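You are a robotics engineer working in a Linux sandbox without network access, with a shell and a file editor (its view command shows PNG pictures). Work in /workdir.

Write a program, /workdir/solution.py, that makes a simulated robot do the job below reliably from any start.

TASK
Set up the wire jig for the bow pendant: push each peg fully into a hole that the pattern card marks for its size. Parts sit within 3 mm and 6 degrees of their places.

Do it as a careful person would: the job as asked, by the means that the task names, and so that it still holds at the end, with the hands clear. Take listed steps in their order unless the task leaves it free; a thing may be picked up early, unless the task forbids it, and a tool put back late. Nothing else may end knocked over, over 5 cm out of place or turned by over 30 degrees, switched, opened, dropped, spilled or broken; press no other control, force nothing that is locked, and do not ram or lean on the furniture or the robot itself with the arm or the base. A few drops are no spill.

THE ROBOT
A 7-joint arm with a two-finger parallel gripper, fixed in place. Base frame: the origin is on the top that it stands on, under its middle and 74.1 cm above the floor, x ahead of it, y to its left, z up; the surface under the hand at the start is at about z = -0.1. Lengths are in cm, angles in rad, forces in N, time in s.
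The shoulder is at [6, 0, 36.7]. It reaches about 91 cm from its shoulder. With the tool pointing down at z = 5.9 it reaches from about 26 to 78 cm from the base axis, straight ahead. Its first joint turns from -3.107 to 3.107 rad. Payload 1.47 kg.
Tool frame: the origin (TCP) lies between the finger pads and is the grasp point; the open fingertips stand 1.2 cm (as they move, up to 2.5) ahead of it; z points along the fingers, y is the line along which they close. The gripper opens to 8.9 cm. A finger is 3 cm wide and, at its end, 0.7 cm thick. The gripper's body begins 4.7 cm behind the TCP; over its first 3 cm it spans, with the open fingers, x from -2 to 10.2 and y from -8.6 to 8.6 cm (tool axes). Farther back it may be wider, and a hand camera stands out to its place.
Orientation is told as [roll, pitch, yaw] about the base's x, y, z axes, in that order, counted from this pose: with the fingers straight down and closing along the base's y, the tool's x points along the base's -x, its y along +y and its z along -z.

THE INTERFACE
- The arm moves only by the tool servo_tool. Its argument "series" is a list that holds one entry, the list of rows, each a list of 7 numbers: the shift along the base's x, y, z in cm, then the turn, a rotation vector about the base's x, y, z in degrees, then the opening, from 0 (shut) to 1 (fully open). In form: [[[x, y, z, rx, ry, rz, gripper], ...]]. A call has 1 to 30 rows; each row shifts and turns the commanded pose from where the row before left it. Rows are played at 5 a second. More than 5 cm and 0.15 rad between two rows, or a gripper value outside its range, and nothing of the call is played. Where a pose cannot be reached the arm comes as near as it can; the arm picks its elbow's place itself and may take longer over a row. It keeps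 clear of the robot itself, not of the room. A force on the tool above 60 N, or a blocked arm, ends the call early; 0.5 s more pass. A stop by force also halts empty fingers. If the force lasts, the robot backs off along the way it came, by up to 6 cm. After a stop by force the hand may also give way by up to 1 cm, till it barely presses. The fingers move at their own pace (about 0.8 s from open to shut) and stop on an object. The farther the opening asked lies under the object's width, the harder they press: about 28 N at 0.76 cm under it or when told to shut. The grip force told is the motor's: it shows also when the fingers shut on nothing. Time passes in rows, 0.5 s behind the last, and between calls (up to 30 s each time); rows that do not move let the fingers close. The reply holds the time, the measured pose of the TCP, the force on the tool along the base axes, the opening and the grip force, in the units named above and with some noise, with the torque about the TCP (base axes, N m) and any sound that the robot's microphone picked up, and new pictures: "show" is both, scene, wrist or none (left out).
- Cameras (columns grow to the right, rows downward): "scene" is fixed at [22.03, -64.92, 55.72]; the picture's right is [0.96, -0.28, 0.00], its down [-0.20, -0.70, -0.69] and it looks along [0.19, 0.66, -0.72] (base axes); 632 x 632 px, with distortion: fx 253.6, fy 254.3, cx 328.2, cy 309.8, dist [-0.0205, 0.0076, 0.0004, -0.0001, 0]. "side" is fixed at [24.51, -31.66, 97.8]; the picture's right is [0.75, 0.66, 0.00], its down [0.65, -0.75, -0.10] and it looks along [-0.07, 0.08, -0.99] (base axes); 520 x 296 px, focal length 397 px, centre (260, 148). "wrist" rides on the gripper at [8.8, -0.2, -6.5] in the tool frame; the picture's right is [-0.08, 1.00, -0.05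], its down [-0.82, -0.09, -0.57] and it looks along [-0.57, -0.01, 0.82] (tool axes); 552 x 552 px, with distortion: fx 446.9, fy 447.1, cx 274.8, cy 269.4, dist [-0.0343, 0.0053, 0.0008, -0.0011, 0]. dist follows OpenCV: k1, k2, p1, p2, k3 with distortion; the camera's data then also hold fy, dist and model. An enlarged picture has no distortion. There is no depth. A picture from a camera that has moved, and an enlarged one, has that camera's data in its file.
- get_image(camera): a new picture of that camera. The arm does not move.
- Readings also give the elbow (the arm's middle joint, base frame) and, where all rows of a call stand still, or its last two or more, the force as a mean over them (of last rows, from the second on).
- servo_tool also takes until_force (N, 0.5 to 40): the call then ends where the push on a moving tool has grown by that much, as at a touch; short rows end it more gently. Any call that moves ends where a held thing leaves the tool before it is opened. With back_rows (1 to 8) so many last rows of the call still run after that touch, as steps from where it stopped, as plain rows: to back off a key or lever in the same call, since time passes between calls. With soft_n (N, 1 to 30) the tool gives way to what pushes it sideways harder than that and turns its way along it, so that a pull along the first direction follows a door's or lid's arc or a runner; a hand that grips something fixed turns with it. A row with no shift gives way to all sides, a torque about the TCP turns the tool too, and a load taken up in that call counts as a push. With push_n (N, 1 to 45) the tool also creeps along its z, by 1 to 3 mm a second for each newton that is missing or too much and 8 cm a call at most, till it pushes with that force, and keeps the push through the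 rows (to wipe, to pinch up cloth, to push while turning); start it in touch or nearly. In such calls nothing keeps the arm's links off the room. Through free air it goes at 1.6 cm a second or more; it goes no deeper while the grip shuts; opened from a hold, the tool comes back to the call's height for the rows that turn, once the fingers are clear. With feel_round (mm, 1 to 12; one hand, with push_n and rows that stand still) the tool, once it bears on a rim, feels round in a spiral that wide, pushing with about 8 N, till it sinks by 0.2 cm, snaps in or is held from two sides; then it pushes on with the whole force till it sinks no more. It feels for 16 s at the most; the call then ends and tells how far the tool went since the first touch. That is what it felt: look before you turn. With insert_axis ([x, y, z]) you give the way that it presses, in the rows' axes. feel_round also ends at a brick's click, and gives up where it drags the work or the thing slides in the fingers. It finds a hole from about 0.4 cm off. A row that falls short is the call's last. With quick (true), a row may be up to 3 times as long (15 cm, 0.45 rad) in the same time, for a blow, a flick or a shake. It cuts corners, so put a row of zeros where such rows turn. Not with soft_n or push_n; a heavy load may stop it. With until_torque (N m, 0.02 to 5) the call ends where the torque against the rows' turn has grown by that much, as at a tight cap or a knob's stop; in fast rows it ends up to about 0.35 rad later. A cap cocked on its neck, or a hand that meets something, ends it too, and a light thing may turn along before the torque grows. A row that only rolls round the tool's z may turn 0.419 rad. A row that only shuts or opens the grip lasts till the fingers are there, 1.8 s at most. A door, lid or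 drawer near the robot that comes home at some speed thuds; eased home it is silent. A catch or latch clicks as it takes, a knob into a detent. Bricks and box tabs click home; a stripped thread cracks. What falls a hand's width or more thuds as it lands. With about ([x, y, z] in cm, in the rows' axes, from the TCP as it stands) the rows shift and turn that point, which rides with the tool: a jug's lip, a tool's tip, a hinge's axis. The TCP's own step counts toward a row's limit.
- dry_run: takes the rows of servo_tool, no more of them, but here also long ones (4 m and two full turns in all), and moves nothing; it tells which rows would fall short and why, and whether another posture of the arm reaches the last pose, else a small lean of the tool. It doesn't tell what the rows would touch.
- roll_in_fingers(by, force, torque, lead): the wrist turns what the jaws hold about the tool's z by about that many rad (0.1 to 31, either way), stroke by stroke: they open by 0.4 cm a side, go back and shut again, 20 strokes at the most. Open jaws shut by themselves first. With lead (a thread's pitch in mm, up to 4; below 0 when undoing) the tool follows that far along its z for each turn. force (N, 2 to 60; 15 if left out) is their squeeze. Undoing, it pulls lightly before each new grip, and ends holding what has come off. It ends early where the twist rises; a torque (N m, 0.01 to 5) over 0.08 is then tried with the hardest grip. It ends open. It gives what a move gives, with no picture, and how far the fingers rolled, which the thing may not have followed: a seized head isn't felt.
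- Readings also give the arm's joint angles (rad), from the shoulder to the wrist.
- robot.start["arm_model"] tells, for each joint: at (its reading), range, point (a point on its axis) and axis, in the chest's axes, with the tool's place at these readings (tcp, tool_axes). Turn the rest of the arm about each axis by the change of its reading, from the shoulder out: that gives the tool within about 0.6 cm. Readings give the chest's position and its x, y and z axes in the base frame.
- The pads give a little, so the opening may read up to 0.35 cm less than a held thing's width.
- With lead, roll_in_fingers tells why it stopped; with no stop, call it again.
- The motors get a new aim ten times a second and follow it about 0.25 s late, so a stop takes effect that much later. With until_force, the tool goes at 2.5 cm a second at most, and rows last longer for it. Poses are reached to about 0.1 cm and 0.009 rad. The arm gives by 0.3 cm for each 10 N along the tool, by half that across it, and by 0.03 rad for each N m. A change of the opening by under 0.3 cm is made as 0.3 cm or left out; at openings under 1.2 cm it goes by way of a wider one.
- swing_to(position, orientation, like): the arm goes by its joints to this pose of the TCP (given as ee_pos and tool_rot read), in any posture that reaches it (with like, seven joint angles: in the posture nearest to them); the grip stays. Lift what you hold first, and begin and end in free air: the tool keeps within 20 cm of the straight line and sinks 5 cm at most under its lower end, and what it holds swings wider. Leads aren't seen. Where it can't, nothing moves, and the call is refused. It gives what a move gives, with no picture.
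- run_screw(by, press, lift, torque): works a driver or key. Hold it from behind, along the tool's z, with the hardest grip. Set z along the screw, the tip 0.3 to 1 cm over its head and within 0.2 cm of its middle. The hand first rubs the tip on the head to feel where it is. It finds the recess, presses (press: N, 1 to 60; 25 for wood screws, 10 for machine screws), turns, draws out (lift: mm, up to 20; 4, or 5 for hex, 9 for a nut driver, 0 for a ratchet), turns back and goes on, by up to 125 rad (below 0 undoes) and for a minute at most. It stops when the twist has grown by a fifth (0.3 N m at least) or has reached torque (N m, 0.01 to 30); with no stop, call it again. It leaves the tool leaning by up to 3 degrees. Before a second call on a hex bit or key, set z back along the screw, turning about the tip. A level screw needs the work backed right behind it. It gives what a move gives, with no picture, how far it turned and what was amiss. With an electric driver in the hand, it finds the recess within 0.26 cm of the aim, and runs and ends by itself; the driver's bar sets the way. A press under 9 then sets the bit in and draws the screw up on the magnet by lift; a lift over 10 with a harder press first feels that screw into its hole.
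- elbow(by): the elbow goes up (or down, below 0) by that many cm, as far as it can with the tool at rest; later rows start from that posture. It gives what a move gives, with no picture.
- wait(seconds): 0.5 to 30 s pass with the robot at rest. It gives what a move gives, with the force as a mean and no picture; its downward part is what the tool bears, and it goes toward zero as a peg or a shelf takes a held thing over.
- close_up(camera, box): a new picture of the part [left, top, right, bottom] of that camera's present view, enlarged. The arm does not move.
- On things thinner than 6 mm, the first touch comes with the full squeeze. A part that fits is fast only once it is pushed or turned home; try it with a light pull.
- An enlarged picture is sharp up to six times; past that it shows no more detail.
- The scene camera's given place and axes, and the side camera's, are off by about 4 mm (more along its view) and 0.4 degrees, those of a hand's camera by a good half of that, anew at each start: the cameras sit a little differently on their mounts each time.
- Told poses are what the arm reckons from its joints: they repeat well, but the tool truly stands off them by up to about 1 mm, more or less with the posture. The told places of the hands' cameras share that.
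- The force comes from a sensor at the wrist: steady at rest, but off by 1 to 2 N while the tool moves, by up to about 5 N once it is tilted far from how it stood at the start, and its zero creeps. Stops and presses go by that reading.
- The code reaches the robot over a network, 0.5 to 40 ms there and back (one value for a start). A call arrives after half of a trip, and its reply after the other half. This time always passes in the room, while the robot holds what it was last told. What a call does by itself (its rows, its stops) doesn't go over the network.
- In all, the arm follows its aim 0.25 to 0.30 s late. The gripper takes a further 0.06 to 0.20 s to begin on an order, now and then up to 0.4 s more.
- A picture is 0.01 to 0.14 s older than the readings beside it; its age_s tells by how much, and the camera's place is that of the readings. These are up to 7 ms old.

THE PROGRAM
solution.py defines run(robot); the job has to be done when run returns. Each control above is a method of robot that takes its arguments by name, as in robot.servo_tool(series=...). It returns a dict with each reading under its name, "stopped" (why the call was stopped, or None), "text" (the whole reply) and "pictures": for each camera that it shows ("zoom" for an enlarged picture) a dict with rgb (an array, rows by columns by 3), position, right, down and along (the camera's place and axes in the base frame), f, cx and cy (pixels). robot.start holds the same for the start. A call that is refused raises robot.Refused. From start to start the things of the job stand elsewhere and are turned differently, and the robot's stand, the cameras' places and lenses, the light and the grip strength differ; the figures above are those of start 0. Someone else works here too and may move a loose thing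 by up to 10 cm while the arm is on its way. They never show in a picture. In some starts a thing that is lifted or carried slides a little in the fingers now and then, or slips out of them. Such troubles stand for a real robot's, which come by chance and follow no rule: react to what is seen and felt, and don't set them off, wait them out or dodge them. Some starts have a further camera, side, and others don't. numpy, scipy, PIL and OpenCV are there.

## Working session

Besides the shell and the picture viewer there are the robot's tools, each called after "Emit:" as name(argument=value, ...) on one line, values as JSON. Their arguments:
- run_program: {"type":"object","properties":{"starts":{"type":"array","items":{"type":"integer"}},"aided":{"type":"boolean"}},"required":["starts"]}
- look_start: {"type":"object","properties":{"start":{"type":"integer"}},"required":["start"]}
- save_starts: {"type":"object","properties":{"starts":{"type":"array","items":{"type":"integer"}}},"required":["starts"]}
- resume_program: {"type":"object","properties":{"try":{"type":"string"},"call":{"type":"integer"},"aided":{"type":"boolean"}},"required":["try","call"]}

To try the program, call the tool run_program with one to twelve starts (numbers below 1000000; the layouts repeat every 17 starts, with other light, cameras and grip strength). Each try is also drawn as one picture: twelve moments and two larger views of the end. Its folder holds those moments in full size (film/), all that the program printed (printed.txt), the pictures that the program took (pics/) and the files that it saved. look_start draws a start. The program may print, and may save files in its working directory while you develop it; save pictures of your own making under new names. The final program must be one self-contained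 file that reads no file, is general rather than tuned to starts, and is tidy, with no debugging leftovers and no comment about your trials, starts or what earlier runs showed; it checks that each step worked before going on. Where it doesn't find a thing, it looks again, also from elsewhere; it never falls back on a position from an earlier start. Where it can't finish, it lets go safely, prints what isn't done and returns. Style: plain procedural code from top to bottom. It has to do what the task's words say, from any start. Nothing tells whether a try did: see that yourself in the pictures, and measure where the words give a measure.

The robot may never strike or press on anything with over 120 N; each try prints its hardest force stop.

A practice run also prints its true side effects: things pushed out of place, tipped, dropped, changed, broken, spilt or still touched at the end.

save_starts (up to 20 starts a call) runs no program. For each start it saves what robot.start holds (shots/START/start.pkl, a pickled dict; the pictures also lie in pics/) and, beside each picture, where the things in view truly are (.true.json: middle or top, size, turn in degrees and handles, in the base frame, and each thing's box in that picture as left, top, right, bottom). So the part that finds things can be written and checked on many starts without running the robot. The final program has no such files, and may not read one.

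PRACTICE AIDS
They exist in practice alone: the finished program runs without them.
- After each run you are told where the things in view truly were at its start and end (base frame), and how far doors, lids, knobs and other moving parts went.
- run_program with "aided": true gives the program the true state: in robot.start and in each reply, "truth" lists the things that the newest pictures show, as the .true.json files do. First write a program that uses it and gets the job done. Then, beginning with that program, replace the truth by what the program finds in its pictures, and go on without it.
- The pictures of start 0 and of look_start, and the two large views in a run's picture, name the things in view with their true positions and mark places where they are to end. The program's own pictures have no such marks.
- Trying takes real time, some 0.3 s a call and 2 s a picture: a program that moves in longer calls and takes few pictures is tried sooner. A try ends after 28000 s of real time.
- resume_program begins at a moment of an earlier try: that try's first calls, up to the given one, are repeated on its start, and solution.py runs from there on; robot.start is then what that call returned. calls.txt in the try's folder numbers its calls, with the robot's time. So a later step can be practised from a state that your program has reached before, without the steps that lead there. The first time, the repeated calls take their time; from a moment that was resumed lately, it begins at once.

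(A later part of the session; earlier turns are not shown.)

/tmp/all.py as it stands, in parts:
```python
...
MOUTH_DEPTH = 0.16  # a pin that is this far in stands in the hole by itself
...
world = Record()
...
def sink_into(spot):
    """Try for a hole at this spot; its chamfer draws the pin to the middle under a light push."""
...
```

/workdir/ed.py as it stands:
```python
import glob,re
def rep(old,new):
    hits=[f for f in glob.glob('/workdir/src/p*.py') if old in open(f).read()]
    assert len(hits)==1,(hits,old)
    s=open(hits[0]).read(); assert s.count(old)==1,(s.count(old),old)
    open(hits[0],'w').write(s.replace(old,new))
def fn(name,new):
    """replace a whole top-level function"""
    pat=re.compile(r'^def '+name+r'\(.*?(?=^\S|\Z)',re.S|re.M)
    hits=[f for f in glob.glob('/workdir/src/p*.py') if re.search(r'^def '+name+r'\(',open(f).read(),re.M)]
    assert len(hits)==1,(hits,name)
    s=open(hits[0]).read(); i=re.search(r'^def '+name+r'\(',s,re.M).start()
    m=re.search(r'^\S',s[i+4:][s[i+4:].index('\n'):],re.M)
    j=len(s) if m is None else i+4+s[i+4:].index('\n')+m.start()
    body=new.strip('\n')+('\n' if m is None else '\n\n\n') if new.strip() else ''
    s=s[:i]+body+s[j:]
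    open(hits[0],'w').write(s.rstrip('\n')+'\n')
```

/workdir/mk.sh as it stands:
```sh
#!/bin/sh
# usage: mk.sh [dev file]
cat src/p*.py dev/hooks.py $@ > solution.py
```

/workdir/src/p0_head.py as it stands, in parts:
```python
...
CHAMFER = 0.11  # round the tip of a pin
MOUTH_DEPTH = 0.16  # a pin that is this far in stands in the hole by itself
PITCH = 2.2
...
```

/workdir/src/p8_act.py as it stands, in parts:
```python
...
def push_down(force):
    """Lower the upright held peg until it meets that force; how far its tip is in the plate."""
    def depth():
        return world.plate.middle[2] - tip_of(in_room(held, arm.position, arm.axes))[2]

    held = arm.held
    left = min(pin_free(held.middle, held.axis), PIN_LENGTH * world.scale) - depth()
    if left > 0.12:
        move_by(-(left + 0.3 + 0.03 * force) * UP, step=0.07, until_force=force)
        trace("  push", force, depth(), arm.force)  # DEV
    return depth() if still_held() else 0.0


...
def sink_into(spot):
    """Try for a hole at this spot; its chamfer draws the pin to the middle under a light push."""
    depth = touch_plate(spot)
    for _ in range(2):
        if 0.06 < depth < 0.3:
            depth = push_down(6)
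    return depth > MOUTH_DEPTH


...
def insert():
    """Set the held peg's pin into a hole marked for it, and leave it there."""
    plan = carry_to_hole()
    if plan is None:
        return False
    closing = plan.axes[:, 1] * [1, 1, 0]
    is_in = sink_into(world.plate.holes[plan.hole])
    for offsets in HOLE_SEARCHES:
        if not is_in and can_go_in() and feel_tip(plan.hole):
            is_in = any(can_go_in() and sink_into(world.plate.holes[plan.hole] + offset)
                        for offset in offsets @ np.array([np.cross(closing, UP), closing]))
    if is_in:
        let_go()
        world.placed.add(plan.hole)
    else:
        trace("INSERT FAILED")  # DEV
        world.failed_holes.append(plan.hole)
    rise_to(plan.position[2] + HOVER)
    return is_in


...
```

```bash
cd /workdir && cat > /tmp/t2.py <<'E'
import glob,re
for d in sorted(glob.glob('runs/019_*')+glob.glob('runs/020_*')):
    cur=None; out=[]
    for l in open(d+'/log.txt'):
        t=l.split(']',1)[1].strip()
        if t.startswith('PICK'): size=t.split()[1]; cur=[size+':']; out.append(cur)
        elif cur is None: continue
        elif t.startswith('push'): w=t.split(); cur.append(('|' if w[1]=='3.5' else '')+w[2])
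        elif t.startswith('ON PLATE'): cur.append('FEEL('+t.split()[2]+')')
        elif t.startswith('press') and not any(c.startswith('h=') for c in cur): cur.append('h='+t.split()[1])
        elif t.startswith('PRESSED'): cur.append(t.split()[1][0]+'@'+t.split()[3])
        elif t.startswith(('INSERT FAILED','LOST')): cur.append(t[:6])
    print(d)
    for c in out:
        if len(c)>4 : print('   ',' '.join(c)[:260])
    print('    direct:',' '.join(c[1] for c in out if len(c)==4))
E
python3 /tmp/t2.py
```

```text
runs/019_start3
    1: |0.2 0.2 0.2 h=0.47 T@12
    1: |0.11 0.12 0.12 |-0.05 FEEL(-0.04) |0.15 0.14 0.14 |0.15 0.15 0.16 h=0.61 T@15.23
    0: |0.21 0.27 0.88 h=-0.06 T@12
    0: |0.22 0.42 h=0.23 T@12
    1: |0.12 0.34 h=0.3 T@12
    2: |0.13 0.13 0.26 h=0.48 T@12
    0: |0.15 0.8 h=-0.07 T@12
    0: |0.28 0.84 h=-0.08 T@12
    2: |0.11 0.46 h=0.15 T@12
    1: |0.09 0.1 0.11 |-0.04 FEEL(-0.08) |0.17 0.16 0.17 h=0.48 T@12
    direct: |0.38 |0.5
runs/019_start4
    2: |0.21 0.22 0.22 h=0.5 T@17.4
    0: LOST 0 INSERT h=0.43 T@12
    2: |0.22 0.23 0.25 h=0.55 T@14.5
    1: |0.18 0.32 h=0.44 T@12
    0: |0.22 0.35 h=0.32 T@12
    0: |0.17 0.84 h=-0.1 T@12
    1: |0.3 0.4 h=0.42 T@12
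    1: |0.24 0.32 h=0.43 T@13.95
    0: |0.22 0.44 h=0.31 T@12
    0: |0.2 0.41 h=0.25 T@12
    direct: |0.31 |0.31
runs/019_start5
    0: |0.17 0.24 0.29 h=0.39 T@14.25
    1: |0.14 0.13 0.37 h=0.34 T@12
    2: |0.24 0.48 h=0.2 T@12
    1: |0.15 0.17 0.59 h=0.05 T@12
    0: |0.22 0.23 0.23 h=0.5 T@17.95
    0: |0.17 0.17 0.17 h=0.51 T@34.1
    1: |0.23 0.29 0.31 h=0.28 T@12
    0: |0.14 0.14 0.14 |-0.04 FEEL(-0.02) |0.18 0.18 0.18 h=0.52 T@28.18
    1: |0.27 0.82 h=-0.14 T@12
    0: |0.19 0.2 0.21 h=0.45 T@18.96
    2: |0.16 0.69 h=-0.12 T@12
    0: |0.22 0.22 0.23 h=0.47 T@24.07 T@12 T@12 T@12
    direct: 
runs/019_start6
    0: |0.16 0.21 0.21 h=0.57 T@21.1
    2: |0.17 0.29 0.29 h=0.43 T@12
    1: |0.19 0.31 h=0.45 T@12
    2: |0.21 0.21 0.53 h=0.2 T@12
    0: |0.18 0.18 0.18 h=0.55 T@27.49
    0: |0.19 0.19 0.19 h=0.5 T@17.73
    0: |0.18 0.18 0.18 h=0.56 T@22.67
    0: |0.17 0.17 0.17 h=0.6 T@26.28
    0: |0.18 0.18 0.18 h=0.57 T@28.88
    1: |0.09 0.09 0.1 |-0.08 FEEL(-0.09) |0.28 0.36 h=0.37 T@12
    1: |0.16 0.13 0.14 |-0.01 FEEL(-0.03) |0.2 0.2 0.55 h=0.21 T@12
    direct: |0.37
runs/019_start7
    1: |0.2 0.25 0.25 h=0.51 T@14.77
    1: |0.17 0.16 0.17 h=0.51 T@16.19
    2: |0.13 0.13 0.13 |-0.08 FEEL(-0.08) |0.21 0.21 0.21 h=0.5 T@18.07
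    0: |0.14 0.14 0.15 |0.0 FEEL(-0.02) |0.21 0.21 0.21 h=0.54 T@16.99
    1: |0.14 0.14 0.15 |-0.05 FEEL(-0.07) |0.19 0.2 0.2 h=0.5 T@16.01
    0: |0.18 0.3 h=0.45 T@14.22
    0: |0.2 0.19 0.24 h=0.46 T@16.17
    2: |0.11 0.11 0.12 |-0.06 FEEL(-0.09) |0.16 0.17 0.18 h=0.5 T@12.41
    0: |0.15 0.19 0.23 h=0.44 T@16.02
    0: |0.11 0.12 0.13 |-0.06 FEEL(-0.06) |0.18 0.18 0.18 h=0.47 T@12
    0: |0.17 0.26 0.26 h=0.36 T@20.28
    1: |0.19 0.19 0.19 h=0.48 T@19.42
    direct: 
runs/019_start8
    0: |0.18 0.28 0.27 h=0.46 T@12
    0: |0.14 0.14 0.15 |-0.08 FEEL(-0.05) |0.18 0.18 0.19 h=0.59 T@12
    1: |0.17 0.17 0.17 h=0.59 T@20.19
    0: |0.19 0.28 0.28 h=0.47 T@12
    1: |0.14 0.14 0.14 |-0.06 FEEL(-0.02) |0.12 0.13 0.13 |0.11 0.14 0.12 |-0.03 |-0.02 |0.07 0.08 0.11 |-0.0 FEEL(-0.03) |0.19 0.19 0.2 h=0.6 T@22.38
    2: |-0.02 |-0.21 FEEL(-0.2) |0.19 0.24 0.24 h=0.56 T@20.08
    0: |0.18 0.43 h=0.36 T@12
    0: |0.28 0.43 h=0.23 T@12
    1: |0.14 0.15 0.15 |-0.05 FEEL(-0.03) |0.15 0.14 0.17 h=0.59 T@28.74
    1: |0.12 0.12 0.12 |-0.06 FEEL(-0.01) |0.14 0.11 0.12 |0.04 |-0.04 |0.06 0.07 0.09 |0.1 0.11 0.11 |-0.04 FEEL(0.0) |0.17 0.17 0.17 h=0.58 T@22.37
    0: |0.11 0.11 0.11 |-0.07 FEEL(-0.05) |0.16 0.16 0.16 h=0.55 T@12 T@12
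    2: |0.16 0.16 0.16 |-0.04 FEEL(-0.16) |0.24 0.24 0.24 h=0.61 T@22.34 T@12 T@12 T@12 T@12 T@12 T@12 T@12 T@12
    direct: 
runs/020_start0
    0: |0.18 0.17 0.17 h=0.53 T@22.4
    0: |0.14 0.15 0.15 |-0.03 FEEL(-0.05) |0.13 0.17 0.18 h=0.5 T@14.28
    0: |0.11 0.14 0.14 |-0.05 FEEL(-0.02) |0.15 0.15 0.16 |0.1 0.15 0.15 |-0.0 |0.01 |-0.0 |-0.02 FEEL(-0.0) |0.16 0.16 0.16 h=0.51 T@16.32
    0: |0.08 0.08 0.09 |-0.08 FEEL(-0.1) |0.19 0.19 0.18 h=0.57 T@32.05
    0: |0.17 0.26 0.34 h=0.28 T@12
    0: |0.11 0.11 0.11 |-0.1 FEEL(-0.07) |0.19 0.2 0.2 h=0.53 T@19.8
    1: |0.11 0.14 0.13 |-0.06 FEEL(-0.05) |0.12 0.12 0.12 |0.51 h=-0.01 T@12
    direct: |0.54 |0.32 |0.8 |0.05 |0.72 |0.66
runs/020_start10
    1: |0.16 0.18 0.2 h=0.5 T@12
    0: |0.22 0.33 h=0.35 T@12
    2: |0.18 0.18 0.18 h=0.52 T@12
    0: |0.25 0.37 h=0.26 T@12.09
    0: |0.29 0.42 h=0.3 T@12
    0: |0.19 0.83 h=-0.1 T@12
    1: |0.12 0.17 0.15 |0.04 FEEL(0.05) |0.24 0.32 h=0.34 T@12.92
    2: |0.21 0.21 0.21 h=0.53 T@12.67
    1: |0.18 0.22 0.22 h=0.4 T@12.09
    1: |0.26 0.46 h=0.23 T@12
    direct: |0.32 |0.36
runs/020_start11
    0: |0.12 0.13 0.13 |-0.01 FEEL(-0.01) |0.11 0.15 0.21 h=0.53 T@16.91
    2: |0.17 0.82 h=-0.09 T@12
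    0: |-0.01 |-0.08 FEEL(-0.03) |0.13 0.14 0.14 |0.07 0.14 0.15 |-0.04 |0.07 0.07 0.08 |-0.06 |-0.06 FEEL(0.0) |0.13 0.14 0.15 |-0.05 |-0.03 |-0.03 |-0.02 |-0.04 |0.11 0.11 0.09 INSERT
    0: |0.19 0.2 0.2 h=0.55 T@22.59
    0: |0.18 0.18 0.18 h=0.55 T@21.46
    0: |0.17 0.17 0.18 h=0.54 T@19.76
    0: |0.08 0.1 0.11 |-0.04 FEEL(0.0) |0.15 0.18 0.18 h=0.56 T@33.81
    2: |0.21 0.21 0.91 h=-0.1 T@12
    1: |0.19 0.25 0.52 h=0.19 T@12
    1: |0.1 0.78 h=-0.11 T@12
    1: |0.29 0.82 h=-0.11 T@12
    0: |0.17 0.17 0.17 h=0.58 T@19.21
    1: |0.15 0.15 0.15 |-0.06 FEEL(0.01) |0.07 0.11 0.11 |0.03 |-0.03 |-0.03 |0.11 0.09 0.15 |-0.03 FEEL(-0.02) |0.15 0.17 0.17 h=0.33 T@12
    direct: 
runs/020_start12
    0: |0.21 0.81 h=-0.06 T@12
    0: |0.21 0.32 h=0.32 T@12
    0: |0.19 0.2 0.93 h=-0.1 T@12
    1: |0.26 0.88 h=-0.09 T@12
    2: |0.13 0.23 0.41 h=0.3 T@12
    1: |0.24 0.45 h=0.33 T@12
    direct: |0.41 |0.91 |0.3 |0.44 |0.39 |0.32
runs/020_start13
    0: |0.25 0.33 h=0.45 T@17.15
    2: |0.2 0.21 0.21 h=0.64 T@29.13
    2: |-0.03 |-0.26 FEEL(-0.36) |0.25 0.25 0.25 h=0.56 T@34.38
    1: |0.16 0.16 0.16 |-0.01 FEEL(-0.06) |0.23 0.23 0.23 h=0.6 T@32.83
    1: |0.16 0.16 0.16 h=0.57 T@24.99
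    1: |0.15 0.15 0.15 |-0.02 FEEL(-0.09) |0.17 0.21 0.2 h=0.61 F@33.2 T@31.71
    0: |0.21 0.21 0.23 h=0.45 T@13.61
    1: |0.18 0.18 0.18 h=0.61 T@31.02
    direct: |0.49 |0.58 |0.47 |0.54
runs/020_start14
    2: |0.28 0.28 0.28 h=0.57 T@14.52
    0: |0.27 0.75 h=0.06 T@12
    1: |0.26 0.25 0.26 h=0.55 T@14.61
    1: |0.29 0.34 h=0.46 T@17.15
    1: |0.27 0.38 h=0.47 T@13.2
    direct: |0.33 |0.54 |0.31 |0.6 |0.48 |0.32 |0.35
runs/020_start15
    1: |0.3 0.54 h=0.22 T@12
    0: |0.2 0.2 0.2 h=0.56 T@12
    0: |0.16 0.16 0.23 h=0.46 T@12
    0: |0.21 0.33 h=0.36 T@12.43
    1: |0.28 0.49 h=0.23 T@14.63
    0: |0.2 0.36 h=0.4 T@12
    0: |0.23 0.33 h=0.37 T@12.71
    1: |0.26 0.26 0.26 h=0.47 T@12
    0: |0.22 0.31 h=0.47 T@12
    direct: |0.44 |0.38 |0.44
runs/020_start16
    1: |0.21 0.23 0.25 h=0.59 T@12
    2: |0.26 0.26 0.27 h=0.58 T@13.66
    direct: |0.63 |0.99 |0.34 |0.32 |0.84 |0.3 |0.34 |0.39 |1.0
```

```bash
cd /workdir && python3 - <<'E'
exec(open('ed.py').read())
rep("MOUTH_DEPTH = 0.16", "MOUTH_DEPTH = 0.12")
rep('''    """Try for a hole at this spot; its chamfer draws the pin to the middle under a light push."""''',
    '''    """How deep the pin gets at this spot; under a light push a hole's chamfer draws it in."""''')
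rep("    return depth > MOUTH_DEPTH\n", "    return depth\n")
rep('''    closing = plan.axes[:, 1] * [1, 1, 0]
    is_in = sink_into(world.plate.holes[plan.hole])
''','''    middle, closing = world.plate.holes[plan.hole], plan.axes[:, 1] * [1, 1, 0]
    is_in = sink_into(middle) > MOUTH_DEPTH + 0.04  # the tip's height hasn't been felt yet
''')
rep("sink_into(world.plate.holes[plan.hole] + offset)\n", "sink_into(middle + offset) > MOUTH_DEPTH\n")
E
./mk.sh; python3 -c "import solution"; cat sum.py
```

```text
import sys,re,glob,pickle,collections,numpy as np,math
PAT={'s':'A3 A7 D1 D9 E4 E6','m':'A5 C5 D3 D7','l':'B2 B8'}
for d in sys.argv[1:]:
    L=open(d+'/log.txt').read().split('\n'); c=collections.Counter()
    for l in L:
        if 'as was asked' in l: continue
        m=re.match(r'\[\d+\] +((?:[A-Z][A-Z?]+ ?)+|survey|no insertion|set down)',l)
        if m: c[m.group(1).strip()]+=1
    P=[l.split() for l in L if 'PRESSED' in l]
    print(d,dict(c),[l for l in L if 'END' in l])
    print('   press',' '.join(f'{p[3]}/{float(p[4]):.0f}'+('' if p[2]=='True' else '!') for p in P))
    for f in sorted(glob.glob(d+'/k/*.pkl'))[::-1][:4]:
        T=pickle.load(open(f,'rb'))['truth']; pl=[t for t in T if 'plate' in t['name']]
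        if not pl: continue
        pl=pl[0]; y=math.radians(pl['yaw']); R=np.array([[math.cos(y),-math.sin(y)],[math.sin(y),math.cos(y)]]); s=pl['size'][0]/23.1; o=[]
        for t in T:
            if t['name'].endswith(' peg'):
                u=(np.array(t['centre'][:2])-pl['centre'][:2])@R/(2.2*s); col,row=round(u[0])+5,2-round(u[1])
                n=('ABCDE'[row] if 0<=row<5 else '?')+str(col)
                o.append(f"{t['name'][0]}{n}{'' if n in PAT[t['name'][0]] else '!!!'}:{t['centre'][2]-pl['foot_top_z'][1]:.1f}/{t['tilt']}")
        print('  ',len(o),' '.join(o)); break
```

Emit:
run_program(starts=[100,101,102,103,104,105,106,107,108,109])

```text
start 100: the program ran to its end; ended at 1060 s after 667 calls; force stops 0; side effects: none; picture: runs/023_start100/film.png
truly, at the start (base frame, cm): wire jig plate middle [14.1, -32.0, 0.1], turned -134.0 degrees; small peg middle [26.3, -7.0, 0.7], turned -137.0 degrees; medium peg middle [32.7, -12.6, 0.7], turned 28.0 degrees; small peg middle [21.5, -19.9, 0.7], turned -164.0 degrees; large peg middle [37.8, -26.0, 0.7], turned -49.0 degrees; small peg middle [30.3, -26.0, 0.7], turned 27.0 degrees; medium peg middle [18.2, -16.7, 0.7], turned 43.0 degrees; medium peg middle [10.6, -47.9, 0.1], turned 140.0 degrees; small peg middle [-1.5, -54.3, 0.7], turned -60.0 degrees; large peg middle [4.1, -43.8, 0.7], turned 101.0 degrees; small peg middle [7.7, -46.0, 0.7], turned 132.0 degrees; medium peg middle [-11.3, -42.5, 0.7], turned -53.0 degrees; small peg middle [3.9, -58.1, -0.1], turned 34.0 degrees; pattern card middle [24.4, -51.7, 12.6], turned -130.0 degrees; left peg block middle [26.0, -15.0, 0.2], turned -130.0 degrees; brooch back middle [40.8, -8.6, 2.8], turned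 -147.0 degrees
truly, at the end (base frame, cm): wire jig plate middle [14.1, -32.0, 0.1], turned -134.0 degrees; small peg middle [9.6, -30.6, 1.4], turned 89.0 degrees; medium peg middle [15.5, -27.5, 1.4], turned -16.0 degrees; small peg middle [18.4, -24.5, 1.4], turned -179.0 degrees; large peg middle [19.9, -28.9, 1.4], turned -14.0 degrees; small peg middle [14.2, -38.0, 1.4], turned -63.0 degrees; medium peg middle [14.1, -32.0, 1.4], turned 13.0 degrees; medium peg middle [9.7, -33.6, 1.4], turned 118.0 degrees; small peg middle [20.0, -31.9, 1.4], turned -44.0 degrees; large peg middle [11.2, -38.0, 1.4], turned 117.0 degrees; small peg middle [6.7, -36.6, 1.4], turned 131.0 degrees; medium peg middle [17.1, -34.9, 1.4], turned -8.0 degrees; small peg middle [12.5, -27.6, 1.4], turned 118.0 degrees; pattern card middle [24.5, -51.7, 12.6], turned -130.0 degrees; right peg block middle [-0.7, -47.4, 0.2], turned -129.0 degrees; left peg block middle [26.0, -15.0, 0.2], turned -130.0 degrees
All 12 pegs are pushed home in their marked holes.

start 101: the program did not end by itself; ended at 1068 s after 661 calls; force stops 1, the hardest at 60 N; side effects: none; picture: runs/023_start101/film.png
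truly, at the start (base frame, cm): wire jig plate middle [22.4, -19.4, 0.4], turned -101.0 degrees; small peg middle [30.9, 6.4, 0.2], turned -8.0 degrees; medium peg middle [35.1, 3.3, 1.0], turned -91.0 degrees; small peg middle [29.8, -6.3, 0.2], turned 173.0 degrees; large peg middle [20.8, 7.3, 1.0], turned -87.0 degrees; small peg middle [26.6, 6.6, 1.0], turned -77.0 degrees; medium peg middle [33.8, -5.5, 1.0], turned 148.0 degrees; medium peg middle [22.9, -48.1, 1.0], turned -54.0 degrees; small peg middle [16.3, -34.3, 1.0], turned -127.0 degrees; large peg middle [29.5, -35.5, 1.0], turned 127.0 degrees; small peg middle [31.0, -39.6, 1.0], turned 87.0 degrees; medium peg middle [4.0, -43.4, 0.4], turned 85.0 degrees; small peg middle [31.3, -44.1, 0.2], turned 85.0 degrees; pattern card middle [45.5, -23.4, 12.8], turned -96.0 degrees; left peg block middle [23.5, 0.7, 0.5], turned -95.0 degrees; brooch back middle [31.5, 17.7, 3.0], turned -63.0 degrees
truly, at the end (base frame, cm): wire jig plate middle [22.4, -19.3, 0.4], turned -101.0 degrees; small peg middle [30.9, 6.4, 0.2], turned -8.0 degrees; medium peg middle [26.8, -20.2, 1.8], turned -136.0 degrees; small peg middle [18.5, -27.8, 1.8], turned 82.0 degrees; large peg middle [32.6, -53.6, 0.7], turned -89.0 degrees; small peg middle [17.6, -20.7, 1.8], turned -91.0 degrees; medium peg middle [22.4, -19.3, 1.8], turned -61.0 degrees; medium peg middle [21.0, -14.5, 1.8], turned 66.0 degrees; small peg middle [26.0, -24.6, 1.8], turned -157.0 degrees; large peg middle [23.4, -26.4, 1.8], turned 127.0 degrees; small peg middle [21.9, -10.1, 1.8], turned 146.0 degrees; medium peg middle [19.4, -23.3, 1.8], turned -22.0 degrees; small peg middle [27.7, -15.8, 1.8], turned -173.0 degrees; right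 peg block middle [19.7, -41.2, 0.5], turned -95.0 degrees; pattern card middle [45.5, -23.4, 12.8], turned -96.0 degrees

start 102: the program crashed; ended at 2410 s after 1194 calls; force stops 0; side effects: jg peg b2 on the floor; picture: runs/023_start102/film.png
truly, at the start (base frame, cm): wire jig plate middle [29.6, -13.7, 0.7], turned -91.0 degrees; small peg middle [20.9, 8.9, 2.2], turned -37.0 degrees; medium peg middle [26.4, 13.1, 1.3], turned -143.0 degrees; small peg middle [22.2, 12.5, 1.3], turned 127.0 degrees; large peg middle [35.1, 19.1, 1.0], turned -143.0 degrees; small peg middle [23.6, -0.1, 0.5], turned 0.0 degrees; medium peg middle [39.0, 2.9, 0.7], turned 95.0 degrees; medium peg middle [26.3, -41.6, 1.3], turned -121.0 degrees; small peg middle [31.7, -41.3, 1.3], turned -38.0 degrees; large peg middle [15.0, -32.3, 1.0], turned -100.0 degrees; small peg middle [19.6, -38.5, 1.3], turned -76.0 degrees; medium peg middle [38.9, -40.7, 1.3], turned 35.0 degrees; small peg middle [40.5, -38.0, 1.3], turned -110.0 degrees; pattern card middle [52.8, -15.7, 13.2], turned -86.0 degrees; left peg block middle [27.8, 6.9, 0.8], turned -88.0 degrees; brooch back middle [31.5, 25.4, 3.5], turned -74.0 degrees
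truly, at the end (base frame, cm): wire jig plate middle [29.6, -13.7, 0.7], turned -91.0 degrees; small peg middle [27.6, -5.1, 2.1], turned -53.0 degrees; large peg middle [-27.1, -13.1, -72.7], turned -166.0 degrees; medium peg middle [27.5, -9.4, 2.0], turned -84.0 degrees; small peg middle [34.0, -9.4, 2.0], turned 2.0 degrees; large peg middle [31.7, -20.1, 2.0], turned 68.0 degrees; medium peg middle [33.9, -13.7, 2.0], turned 65.0 degrees; right peg block middle [29.6, -35.1, 0.8], turned -88.0 degrees
Traceback (most recent call last):
  File "solution.py", line 1865, in run
    trouble = set_up_jig()
  File "solution.py", line 1849, in set_up_jig
    if not survey():
           ~~~~~~^^
  File "solution.py", line 1513, in survey
    shots += filter(None, [look_at(world.plate.middle + along * side + across * back, 28)])
                           ~~~~~~~^^^^^^^^^^^^^^^^^^^^^^^^^^^^^^^^^^^^^^^^^^^^^^^^^^^^^^^
  File "solution.py", line 522, in look_at
    return take_shot()
  File "solution.py", line 498, in take_shot
    keep(picture)  # DEV
    ~~~~^^^^^^^^^
  File "solution.py", line 1908, in keep
    if DEV.n > 300: trace('END guard', time.time() - DEV.t0); raise SystemError('picture guard')
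                                                              ^^^^^^^^^^^^^^^^^^^^^^^^^^^^^^^^^^
SystemError: picture guard

start 103: the program ran to its end; ended at 1293 s after 727 calls; force stops 0; side effects: none; picture: runs/023_start103/film.png
truly, at the start (base frame, cm): wire jig plate middle [54.6, 20.5, 0.1], turned 3.0 degrees; small peg middle [37.2, 33.8, -0.1], turned 174.0 degrees; medium peg middle [40.6, 26.3, 0.1], turned -27.0 degrees; small peg middle [27.8, 25.3, 0.8], turned 1.0 degrees; large peg middle [27.0, 17.2, 0.8], turned 178.0 degrees; small peg middle [39.8, 22.8, 0.8], turned 94.0 degrees; medium peg middle [40.0, 19.6, 0.8], turned 3.0 degrees; medium peg middle [68.6, 11.3, 0.8], turned -146.0 degrees; small peg middle [81.4, 28.7, 0.8], turned -53.0 degrees; large peg middle [76.2, 6.2, 0.8], turned -34.0 degrees; small peg middle [81.6, 19.6, 0.8], turned 93.0 degrees; medium peg middle [70.5, 6.7, 0.8], turned 15.0 degrees; small peg middle [69.3, 17.7, 0.8], turned 34.0 degrees; left peg block middle [33.8, 20.9, 0.2], turned -4.0 degrees; brooch back middle [19.2, 28.9, 2.8], turned 29.0 degrees; steel bench block middle [19.2, 28.9, 0.6], turned 29.0 degrees
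truly, at the end (base frame, cm): wire jig plate middle [54.6, 20.5, 0.1], turned 3.0 degrees; small peg middle [63.6, 18.7, 1.5], turned -117.0 degrees; medium peg middle [54.6, 20.5, 1.5], turned -95.0 degrees; small peg middle [57.1, 16.2, 1.5], turned 15.0 degrees; large peg middle [47.8, 22.4, 1.5], turned 163.0 degrees; small peg middle [45.8, 17.8, 1.5], turned 78.0 degrees; medium peg middle [50.3, 18.0, 1.5], turned -11.0 degrees; medium peg middle [59.2, 18.5, 1.5], turned -131.0 degrees; small peg middle [52.6, 15.9, 1.5], turned -144.0 degrees; large peg middle [61.2, 23.1, 1.5], turned -20.0 degrees; small peg middle [50.0, 24.7, 1.5], turned 138.0 degrees; medium peg middle [54.4, 24.9, 1.5], turned 31.0 degrees; small peg middle [58.8, 25.1, 1.5], turned 48.0 degrees; pattern card middle [51.6, 44.1, 12.6], turned -6.0 degrees; right peg block middle [75.6, 17.7, 0.2], turned -4.0 degrees; left peg block middle [33.7, 20.9, 0.2], turned -4.0 degrees
All 12 pegs are pushed home in their marked holes.

start 104: the program ran to its end; ended at 1546 s after 893 calls; force stops 0; side effects: none; picture: runs/023_start104/film.png
truly, at the start (base frame, cm): wire jig plate middle [27.9, -21.8, 0.7], turned -90.0 degrees; small peg middle [27.4, 6.1, 0.5], turned -168.0 degrees; medium peg middle [28.9, -7.0, 0.7], turned 1.0 degrees; small peg middle [36.7, -3.7, 1.3], turned -88.0 degrees; large peg middle [21.8, -8.0, 0.9], turned -179.0 degrees; small peg middle [25.3, 6.4, 1.3], turned -158.0 degrees; medium peg middle [31.8, -2.1, 2.2], turned -83.0 degrees; medium peg middle [19.0, -48.0, 1.3], turned -96.0 degrees; small peg middle [16.8, -38.6, 0.5], turned 92.0 degrees; large peg middle [32.8, -47.5, 1.3], turned 23.0 degrees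; small peg middle [40.2, -45.4, 1.3], turned -143.0 degrees; medium peg middle [23.7, -35.7, 0.7], turned 171.0 degrees; small peg middle [39.8, -37.8, 1.3], turned 134.0 degrees; pattern card middle [51.4, -21.2, 13.1], turned -88.0 degrees; right peg block middle [28.8, -41.6, 0.8], turned -86.0 degrees; left peg block middle [24.6, -0.5, 0.8], turned -83.0 degrees
truly, at the end (base frame, cm): wire jig plate middle [27.9, -21.8, 0.7], turned -90.0 degrees; small peg middle [23.5, -19.6, 2.0], turned -178.0 degrees; medium peg middle [27.9, -21.8, 2.0], turned 100.0 degrees; small peg middle [32.3, -17.4, 2.0], turned -118.0 degrees; large peg middle [30.1, -15.2, 2.0], turned 36.0 degrees; small peg middle [25.7, -13.0, 2.0], turned -128.0 degrees; medium peg middle [32.3, -21.7, 2.0], turned -112.0 degrees; medium peg middle [25.7, -26.2, 2.0], turned -51.0 degrees; small peg middle [25.8, -30.6, 2.0], turned 42.0 degrees; large peg middle [30.2, -28.3, 2.0], turned 23.0 degrees; small peg middle [23.5, -24.0, 2.0], turned -144.0 degrees; medium peg middle [25.7, -17.4, 2.0], turned -139.0 degrees; small peg middle [32.3, -26.1, 2.0], turned 134.0 degrees; pattern card middle [51.4, -21.2, 13.1], turned -88.0 degrees; right peg block middle [28.8, -41.6, 0.8], turned -86.0 degrees; left peg block middle [24.6, -0.5, 0.8], turned -83.0 degrees
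All 12 pegs are pushed home in their marked holes.

start 105: the program ran to its end; ended at 1080 s after 675 calls; force stops 0; side effects: none; picture: runs/023_start105/film.png
truly, at the start (base frame, cm): wire jig plate middle [31.5, -14.8, 0.1], turned -92.0 degrees; medium peg middle [25.4, -0.2, 0.1], turned -9.0 degrees; small peg middle [26.9, 12.5, -0.1], turned 6.0 degrees; large peg middle [42.2, 5.9, 0.7], turned 18.0 degrees; small peg middle [35.2, 12.2, 0.7], turned 59.0 degrees; medium peg middle [33.9, -0.8, 0.1], turned 172.0 degrees; medium peg middle [41.0, -31.7, 0.7], turned -103.0 degrees; small peg middle [22.3, -30.3, 0.7], turned -86.0 degrees; large peg middle [20.1, -40.2, 0.7], turned -127.0 degrees; small peg middle [40.3, -37.1, 0.7], turned -119.0 degrees; medium peg middle [23.4, -60.7, 0.7], turned -71.0 degrees; small peg middle [38.9, -40.5, 0.7], turned 41.0 degrees; brooch back middle [39.3, 21.6, 2.5], turned -123.0 degrees; steel bench block middle [39.3, 21.6, 0.5], turned -123.0 degrees; left peg block middle [31.1, 5.8, 0.2], turned -92.0 degrees; pattern card middle [55.4, -15.7, 12.6], turned -94.0 degrees
truly, at the end (base frame, cm): wire jig plate middle [31.5, -14.8, 0.1], turned -92.0 degrees; small peg middle [29.6, -6.1, 1.4], turned 77.0 degrees; medium peg middle [31.5, -14.8, 1.4], turned -90.0 degrees; small peg middle [27.3, -12.5, 1.4], turned -2.0 degrees; large peg middle [33.5, -21.4, 1.4], turned -28.0 degrees; small peg middle [35.7, -19.3, 1.4], turned 0.0 degrees; medium peg middle [29.2, -19.1, 1.4], turned 33.0 degrees; medium peg middle [35.9, -14.9, 1.4], turned -87.0 degrees; small peg middle [36.0, -10.6, 1.4], turned 110.0 degrees; large peg middle [33.9, -8.4, 1.4], turned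 -67.0 degrees; small peg middle [29.1, -23.4, 1.4], turned -119.0 degrees; medium peg middle [29.5, -10.4, 1.4], turned -71.0 degrees; small peg middle [27.1, -16.8, 1.4], turned 12.0 degrees; pattern card middle [55.4, -15.7, 12.6], turned -94.0 degrees; left peg block middle [31.1, 5.8, 0.2], turned -92.0 degrees; right peg block middle [29.8, -36.2, 0.2], turned -2.0 degrees
All 12 pegs are pushed home in their marked holes.

start 106: the program ran to its end; ended at 871 s after 543 calls; force stops 0; side effects: none; picture: runs/023_start106/film.png
truly, at the start (base frame, cm): wire jig plate middle [24.8, -30.0, 0.6], turned -88.0 degrees; small peg middle [31.1, -14.3, 1.2], turned 77.0 degrees; medium peg middle [24.3, -5.4, 2.1], turned -52.0 degrees; small peg middle [34.5, -1.5, 1.2], turned 127.0 degrees; large peg middle [21.6, -9.9, 2.1], turned -174.0 degrees; small peg middle [21.6, -13.9, 1.2], turned -175.0 degrees; medium peg middle [36.0, -9.2, 1.2], turned -20.0 degrees; medium peg middle [22.2, -43.5, 1.2], turned 159.0 degrees; small peg middle [32.8, -56.2, 1.2], turned -61.0 degrees; large peg middle [28.4, -43.1, 0.9], turned 3.0 degrees; small peg middle [18.6, -44.5, 1.2], turned 124.0 degrees; medium peg middle [14.0, -54.1, 1.2], turned -16.0 degrees; small peg middle [22.9, -55.8, 1.2], turned 153.0 degrees; right peg block middle [25.5, -49.7, 0.7], turned -90.0 degrees; pattern card middle [50.3, -38.2, 13.1], turned -87.0 degrees; left peg block middle [25.6, -7.7, 0.7], turned -90.0 degrees
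truly, at the end (base frame, cm): wire jig plate middle [24.8, -30.0, 0.6], turned -88.0 degrees; small peg middle [20.6, -28.1, 1.9], turned 48.0 degrees; medium peg middle [24.7, -30.0, 1.9], turned -67.0 degrees; small peg middle [29.0, -34.0, 1.9], turned 67.0 degrees; large peg middle [27.0, -36.2, 1.9], turned -174.0 degrees; small peg middle [22.4, -21.8, 1.9], turned 171.0 degrees; medium peg middle [28.9, -29.9, 1.9], turned -50.0 degrees; medium peg middle [22.8, -34.2, 1.9], turned 159.0 degrees; small peg middle [20.7, -32.2, 1.9], turned -16.0 degrees; large peg middle [26.6, -23.8, 1.9], turned -36.0 degrees; small peg middle [22.9, -38.4, 1.9], turned 124.0 degrees; medium peg middle [22.6, -25.9, 1.9], turned 14.0 degrees; small peg middle [28.8, -25.8, 1.9], turned -178.0 degrees; pattern card middle [50.3, -38.2, 13.1], turned -87.0 degrees; left peg block middle [25.6, -7.7, 0.7], turned -90.0 degrees; right peg block middle [25.5, -49.7, 0.7], turned -90.0 degrees
All 12 pegs are pushed home in their marked holes.

start 107: the program crashed; ended at 2495 s after 1302 calls; force stops 0; side effects: none; picture: runs/023_start107/film.png
truly, at the start (base frame, cm): wire jig plate middle [48.6, 30.5, 0.1], turned 176.0 degrees; small peg middle [20.4, 26.5, 0.7], turned 115.0 degrees; medium peg middle [34.7, 34.6, 0.1], turned 86.0 degrees; small peg middle [24.6, 33.8, 1.6], turned -37.0 degrees; large peg middle [34.1, 36.9, 0.4], turned 92.0 degrees; small peg middle [33.1, 29.8, 0.7], turned -53.0 degrees; medium peg middle [27.9, 39.9, 0.7], turned -52.0 degrees; medium peg middle [76.5, 20.2, 0.1], turned -89.0 degrees; small peg middle [62.0, 23.6, 0.7], turned -129.0 degrees; large peg middle [74.4, 24.2, 0.7], turned 40.0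 degrees; medium peg middle [62.9, 39.4, 0.7], turned 95.0 degrees; small peg middle [63.2, 27.6, 0.7], turned -125.0 degrees; brooch back middle [11.0, 34.0, 2.7], turned 31.0 degrees; steel bench block middle [11.0, 34.0, 0.7], turned 31.0 degrees; left peg block middle [26.6, 29.8, 0.2], turned -3.0 degrees; pattern card middle [47.1, 53.5, 12.7], turned 1.0 degrees
truly, at the end (base frame, cm): wire jig plate middle [48.6, 30.5, 0.1], turned 176.0 degrees; medium peg middle [44.7, 32.9, 1.4], turned -87.0 degrees; large peg middle [42.3, 28.9, 1.4], turned -33.0 degrees; medium peg middle [48.3, 26.4, 1.4], turned -67.0 degrees; medium peg middle [48.6, 30.5, 1.4], turned 55.0 degrees; large peg middle [54.6, 28.0, 1.4], turned 54.0 degrees; small peg middle [48.4, 18.7, 0.0], turned -154.0 degrees; medium peg middle [52.8, 32.3, 1.4], turned 97.0 degrees; brooch back middle [11.0, 34.0, 2.7], turned 31.0 degrees; steel bench block middle [11.0, 34.0, 0.7], turned 31.0 degrees; left peg block middle [26.6, 29.8, 0.2], turned -3.0 degrees
Traceback (most recent call last):
  File "solution.py", line 1865, in run
    trouble = set_up_jig()
  File "solution.py", line 1849, in set_up_jig
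    if not survey():
           ~~~~~~^^
  File "solution.py", line 1513, in survey
    shots += filter(None, [look_at(world.plate.middle + along * side + across * back, 28)])
                           ~~~~~~~^^^^^^^^^^^^^^^^^^^^^^^^^^^^^^^^^^^^^^^^^^^^^^^^^^^^^^^
  File "solution.py", line 522, in look_at
    return take_shot()
  File "solution.py", line 498, in take_shot
    keep(picture)  # DEV
    ~~~~^^^^^^^^^
  File "solution.py", line 1908, in keep
    if DEV.n > 300: trace('END guard', time.time() - DEV.t0); raise SystemError('picture guard')
                                                              ^^^^^^^^^^^^^^^^^^^^^^^^^^^^^^^^^^
SystemError: picture guard

start 108: the program ran to its end; ended at 1069 s after 678 calls; force stops 0; side effects: none; picture: runs/023_start108/film.png
truly, at the start (base frame, cm): wire jig plate middle [53.1, 21.9, 0.3], turned -1.0 degrees; small peg middle [29.0, 15.3, 1.8], turned 142.0 degrees; medium peg middle [25.9, 32.4, 1.0], turned 79.0 degrees; small peg middle [25.5, 26.7, 1.0], turned 108.0 degrees; large peg middle [33.9, 33.4, 0.6], turned 178.0 degrees; small peg middle [34.1, 23.1, 1.8], turned -47.0 degrees; medium peg middle [24.9, 13.5, 1.0], turned -163.0 degrees; medium peg middle [66.8, 25.9, 1.0], turned 175.0 degrees; small peg middle [74.7, 32.1, 1.0], turned 115.0 degrees; large peg middle [66.6, 10.7, 1.0], turned 157.0 degrees; small peg middle [72.5, 10.0, 0.1], turned -3.0 degrees; medium peg middle [79.8, 26.0, 1.0], turned -102.0 degrees; small peg middle [70.7, 32.8, 1.0], turned -13.0 degrees; left peg block middle [31.7, 21.9, 0.4], turned -3.0 degrees
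truly, at the end (base frame, cm): wire jig plate middle [53.1, 21.9, 0.3], turned -1.0 degrees; small peg middle [50.9, 17.7, 1.6], turned 127.0 degrees; medium peg middle [48.8, 19.8, 1.6], turned 58.0 degrees; small peg middle [57.4, 26.0, 1.6], turned 77.0 degrees; large peg middle [59.4, 23.9, 1.6], turned 17.0 degrees; small peg middle [44.6, 19.9, 1.6], turned -62.0 degrees; medium peg middle [53.1, 21.9, 1.6], turned -33.0 degrees; medium peg middle [53.1, 26.1, 1.6], turned 174.0 degrees; small peg middle [48.9, 26.2, 1.6], turned 85.0 degrees; large peg middle [46.8, 24.1, 1.6], turned 171.0 degrees; small peg middle [55.1, 17.6, 1.6], turned 45.0 degrees; medium peg middle [57.2, 19.7, 1.6], turned -101.0 degrees; small peg middle [61.5, 19.6, 1.6], turned -13.0 degrees; right peg block middle [73.3, 21.6, 0.4], turned 179.0 degrees; pattern card middle [62.1, 45.9, 12.8], turned -2.0 degrees; left peg block middle [31.7, 21.9, 0.4], turned -3.0 degrees
All 12 pegs are pushed home in their marked holes.

start 109: the program ran to its end; ended at 876 s after 568 calls; force stops 0; side effects: none; picture: runs/023_start109/film.png
truly, at the start (base frame, cm): wire jig plate middle [31.4, -35.6, -0.2], turned 168.0 degrees; small peg middle [55.3, -29.4, 1.2], turned 110.0 degrees; medium peg middle [54.9, -34.6, 1.2], turned -164.0 degrees; small peg middle [57.6, -40.0, 0.4], turned -167.0 degrees; large peg middle [46.4, -38.5, 0.4], turned -26.0 degrees; small peg middle [45.6, -44.6, 0.4], turned -162.0 degrees; medium peg middle [59.1, -32.8, 0.4], turned 117.0 degrees; medium peg middle [14.5, -21.2, 0.4], turned 31.0 degrees; small peg middle [4.3, -40.7, 0.4], turned -4.0 degrees; large peg middle [8.5, -42.9, 0.4], turned 65.0 degrees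; small peg middle [15.3, -44.0, 0.4], turned 154.0 degrees; medium peg middle [16.9, -29.7, 0.4], turned -136.0 degrees; small peg middle [4.8, -28.9, 0.4], turned 141.0 degrees; right peg block middle [10.7, -32.4, -0.1], turned 175.0 degrees; pattern card middle [25.7, -57.8, 12.3], turned 173.0 degrees
truly, at the end (base frame, cm): wire jig plate middle [31.4, -35.6, -0.2], turned 168.0 degrees; small peg middle [26.6, -38.8, 1.1], turned 79.0 degrees; medium peg middle [35.8, -34.5, 1.1], turned -179.0 degrees; small peg middle [30.2, -31.2, 1.1], turned -137.0 degrees; large peg middle [37.0, -38.9, 1.1], turned -25.0 degrees; small peg middle [39.8, -35.3, 1.1], turned -162.0 degrees; medium peg middle [30.6, -39.7, 1.1], turned 87.0 degrees; medium peg middle [27.8, -32.8, 1.1], turned 45.0 degrees; small peg middle [34.6, -40.5, 1.1], turned 41.0 degrees; large peg middle [25.0, -36.4, 1.1], turned -24.0 degrees; small peg middle [23.8, -32.0, 1.1], turned 155.0 degrees; medium peg middle [31.4, -35.7, 1.1], turned -121.0 degrees; small peg middle [34.2, -32.1, 1.1], turned 111.0 degrees; left peg block middle [52.6, -35.7, -0.1], turned 176.0 degrees; pattern card middle [25.7, -57.8, 12.3], turned 173.0 degrees; right peg block middle [10.7, -32.4, -0.1], turned 175.0 degrees
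All 12 pegs are pushed home in their marked holes.
```

```bash
cd /workdir; python3 sum.py runs/023_* | grep -v "^   press" | cut -c1-330; cat lg.sh; cat runs/023_start101/printed.txt | tail; tail -25 runs/023_start101/log.txt | cut -c1-200; tail -4 runs/023_start101/calls.txt; ls -la --time-style=full-iso runs/023_start101/ runs/023_start101/k | tail -4;  ls -la --time-style=full-iso runs/023_start101/
```

```text
runs/023_start100 {'survey': 2, 'PICK': 15, 'no insertion': 3, 'set down': 3, 'REFUSED': 1, 'PRESSED': 12, 'STOP': 13, 'ON PLATE': 1, 'END': 1} ['[63] END None 1170.68 75.42']
runs/023_start101 {'survey': 1, 'PICK': 15, 'PRESSED': 10, 'STOP': 13, 'no insertion': 3, 'set down': 3, 'NO WAY': 1, 'ON PLATE': 1, 'REFUSED': 2, 'WIDTH': 1} []
runs/023_start102 {'survey': 10, 'PICK': 16, 'REFUSED': 3, 'STOP': 13, 'LOST': 2, 'no insertion': 5, 'set down': 4, 'PRESSED': 11, 'END': 1} ['[301] END guard 3037.56']
runs/023_start103 {'survey': 3, 'NO GRIP': 17, 'PICK': 14, 'no insertion': 2, 'set down': 2, 'PRESSED': 12, 'STOP': 14, 'NUDGE': 6, 'REFUSED': 1, 'END': 1} ['[88] END None 1305.81 189.96']
runs/023_start104 {'survey': 4, 'PICK': 21, 'PRESSED': 12, 'STOP': 14, 'no insertion': 7, 'set down': 8, 'INSERT FAILED': 1, 'PRESS FAILED': 1, 'NO GRIP': 5, 'REFUSED': 1, 'END': 1} ['[122] END None 1596.04 246.62']
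runs/023_start105 {'survey': 2, 'PICK': 15, 'no insertion': 3, 'set down': 3, 'PRESSED': 12, 'STOP': 13, 'REFUSED': 1, 'ON PLATE': 1, 'END': 1} ['[71] END None 1192.43 97.05']
runs/023_start106 {'survey': 2, 'PICK': 13, 'no insertion': 1, 'set down': 1, 'PRESSED': 12, 'STOP': 3, 'END': 1} ['[54] END None 997.24 73.01']
runs/023_start107 {'survey': 9, 'PICK': 16, 'PRESSED': 11, 'STOP': 11, 'no insertion': 3, 'set down': 4, 'ON PLATE': 6, 'SEATED?': 11, 'INSERT FAILED': 1, 'END': 1} ['[301] END guard 2454.93']
runs/023_start108 {'survey': 2, 'PICK': 15, 'PRESSED': 12, 'STOP': 15, 'no insertion': 3, 'set down': 2, 'ON PLATE': 3, 'LOST': 1, 'END': 1} ['[65] END None 1172.22 90.01']
runs/023_start109 {'survey': 2, 'PICK': 12, 'PRESSED': 12, 'STOP': 13, 'ON PLATE': 4, 'PLATE': 1, 'END': 1} ['[54] END None 1083.13 97.57']
#!/bin/sh
# usage: lg.sh rundir [pattern to drop]
sed 's/  */ /g; s/\[ /[/g; s/ \]/]/g; s/\(\.[0-9][0-9]\)[0-9]*/\1/g' $1/log.txt | grep -Ev "box|loose|as was asked| plate [0-9]${2:+|$2}"
[59]   press 0.14 [ 0.33 -1.34 12.26] [ 0.    0.   -0.05]
[59]   press 0.13 [ 0.85 -1.95 15.8 ] [ 0.01  0.02 -0.06]
[59]   press 0.12 [ 1.77 -3.37 20.97] [ 0.06 -0.11 -0.07]
[59]   press 0.11 [ 1.69 -1.56 28.21] [ 0.06 -0.11 -0.08]
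[59]   press 0.05 [ 2.47 -2.61 33.21] [ 0.08 -0.16 -0.14]
[59]   press -0.02 [ 1.76 -4.77 36.12] [ 0.14 -0.21 -0.21]
[59]   press -0.1 [ 3.82 -4.06 38.43] [ 0.2  -0.4  -0.29]
[59]   press -0.11 [ 3.76 -1.91 45.99] [ 0.22 -0.41 -0.3 ]
[59]   press -0.12 [ 2.   -3.25 51.93] [ 0.22 -0.4  -0.31]
[59]   PRESSED True -0.12 38.43 51.93 [ 0.22 -0.4  -0.31]
[59] STOP stopped in row 4: the held thing left the tool; the commanded pose is now the measured one
[59] PICK 2 [20.78  7.38  1.5 ] [0. 0. 1.] cost 2.45 seat [0.   0.   2.42] [-0.47  0.   -0.88] [ 0.75  0.02 -0.01  2.92 -0.42  0.67 -0.18]
[59]   way [array([ 18., -13.,  20.]), array([30.,  8., 23.]), array([21.,  8.,  9.])]
[60]   glimpse 0.8 1.0 [0.   0.1  0.04] 
[60]   down [ 0.01 -0.01  0.05] 
[60] WIDTH 1.48 2.24 [-0.38  0.1   0.45]
[63]   loose 2 [25.17 10.52  0.72] [-0.82 -0.58  0.  ] 0.74 3.0
[63] PICK 2 [25.17 10.52  0.72] [-0.82 -0.58  0.  ] cost 6.15 seat [-0.   -0.    2.14] [ 0.96 -0.    0.28] [ 0.6   0.08 -0.01  2.86 -0.32  0.5  -2.85]
[64]   glimpse 0.72 1.0 [ 0.04  0.   -0.04] 
[64]   down [ 0.05  0.03 -0.06] 
[64]   no insertion False
[64]   set down 83 [ 32.22 -53.74   0.68] [-1. -0.  0.] 2.88 0.26
[64]   way [array([30.,  3., 25.]), array([ 28., -44.,  21.]), array([ 33., -54.,   8.])]
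[64] STOP stopped in row 15: the force on the tool changed by as much as was asked; the commanded pose now lies on the row's line, as far along as the tool got
[67]   loose 2 [ 32.21 -53.56   0.71] [-1.  0.  0.] 0.77 3.0
656 1062.8 s swing_to
657 1063.6 s servo_tool
658 1067.0 s swing_to
659 1067.7 s servo_tool
-rw-r--r-- 1 agent agent 414288 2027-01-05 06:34:51.668229266 +0000 063.pkl
-rw-r--r-- 1 agent agent 396465 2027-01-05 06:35:12.806669449 +0000 064.pkl
-rw-r--r-- 1 agent agent 405959 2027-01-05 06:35:14.902647468 +0000 065.pkl
-rw-r--r-- 1 agent agent 398624 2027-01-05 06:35:17.058777710 +0000 066.pkl
total 1076
drwxr-xr-x  5 agent agent   4096 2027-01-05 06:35:36.152231143 +0000 .
drwxr-xr-x 59 agent agent   4096 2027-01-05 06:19:06.600189405 +0000 ..
-rw-r--r--  1 agent agent  14710 1970-01-01 00:00:00.000000000 +0000 calls.txt
drwxr-xr-x  2 agent agent   4096 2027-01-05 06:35:36.088231140 +0000 film
-rw-r--r--  1 agent agent 945681 1970-01-01 00:00:00.000000000 +0000 film.png
drwxr-xr-x  2 agent agent   4096 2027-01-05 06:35:17.056230337 +0000 k
-rw-r--r--  1 agent agent  24563 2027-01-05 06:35:17.840230370 +0000 log.txt
drwxr-xr-x  2 agent agent   4096 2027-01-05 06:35:17.036428734 +0000 pics
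-rw-r--r--  1 agent agent      0 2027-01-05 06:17:36.556185607 +0000 printed.txt
-rw-r--r--  1 agent agent  88080 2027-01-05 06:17:36.238482453 +0000 solution.py
```

```bash
cd /workdir && free -m; nproc; cat /sys/fs/cgroup/memory.max /sys/fs/cgroup/memory.peak /sys/fs/cgroup/memory.events 2>&1; cat /sys/fs/cgroup/memory/memory.limit_in_bytes /sys/fs/cgroup/memory/memory.oom_control 2>&1; dmesg 2>&1 | tail -5; ulimit -a | grep -i mem
```

```text
               total        used        free      shared  buff/cache   available
Mem:            3983         359        3186          13         668        3624
Swap:              0           0           0
2
cat: /sys/fs/cgroup/memory.max: No such file or directory
cat: /sys/fs/cgroup/memory.peak: No such file or directory
cat: /sys/fs/cgroup/memory.events: No such file or directory
9223372036854771712
oom_kill_disable 0
under_oom 0
oom_kill 0
bash: line 285: dmesg: command not found
max locked memory           (kbytes, -l) 8192
max memory size             (kbytes, -m) unlimited
virtual memory              (kbytes, -v) unlimited
```

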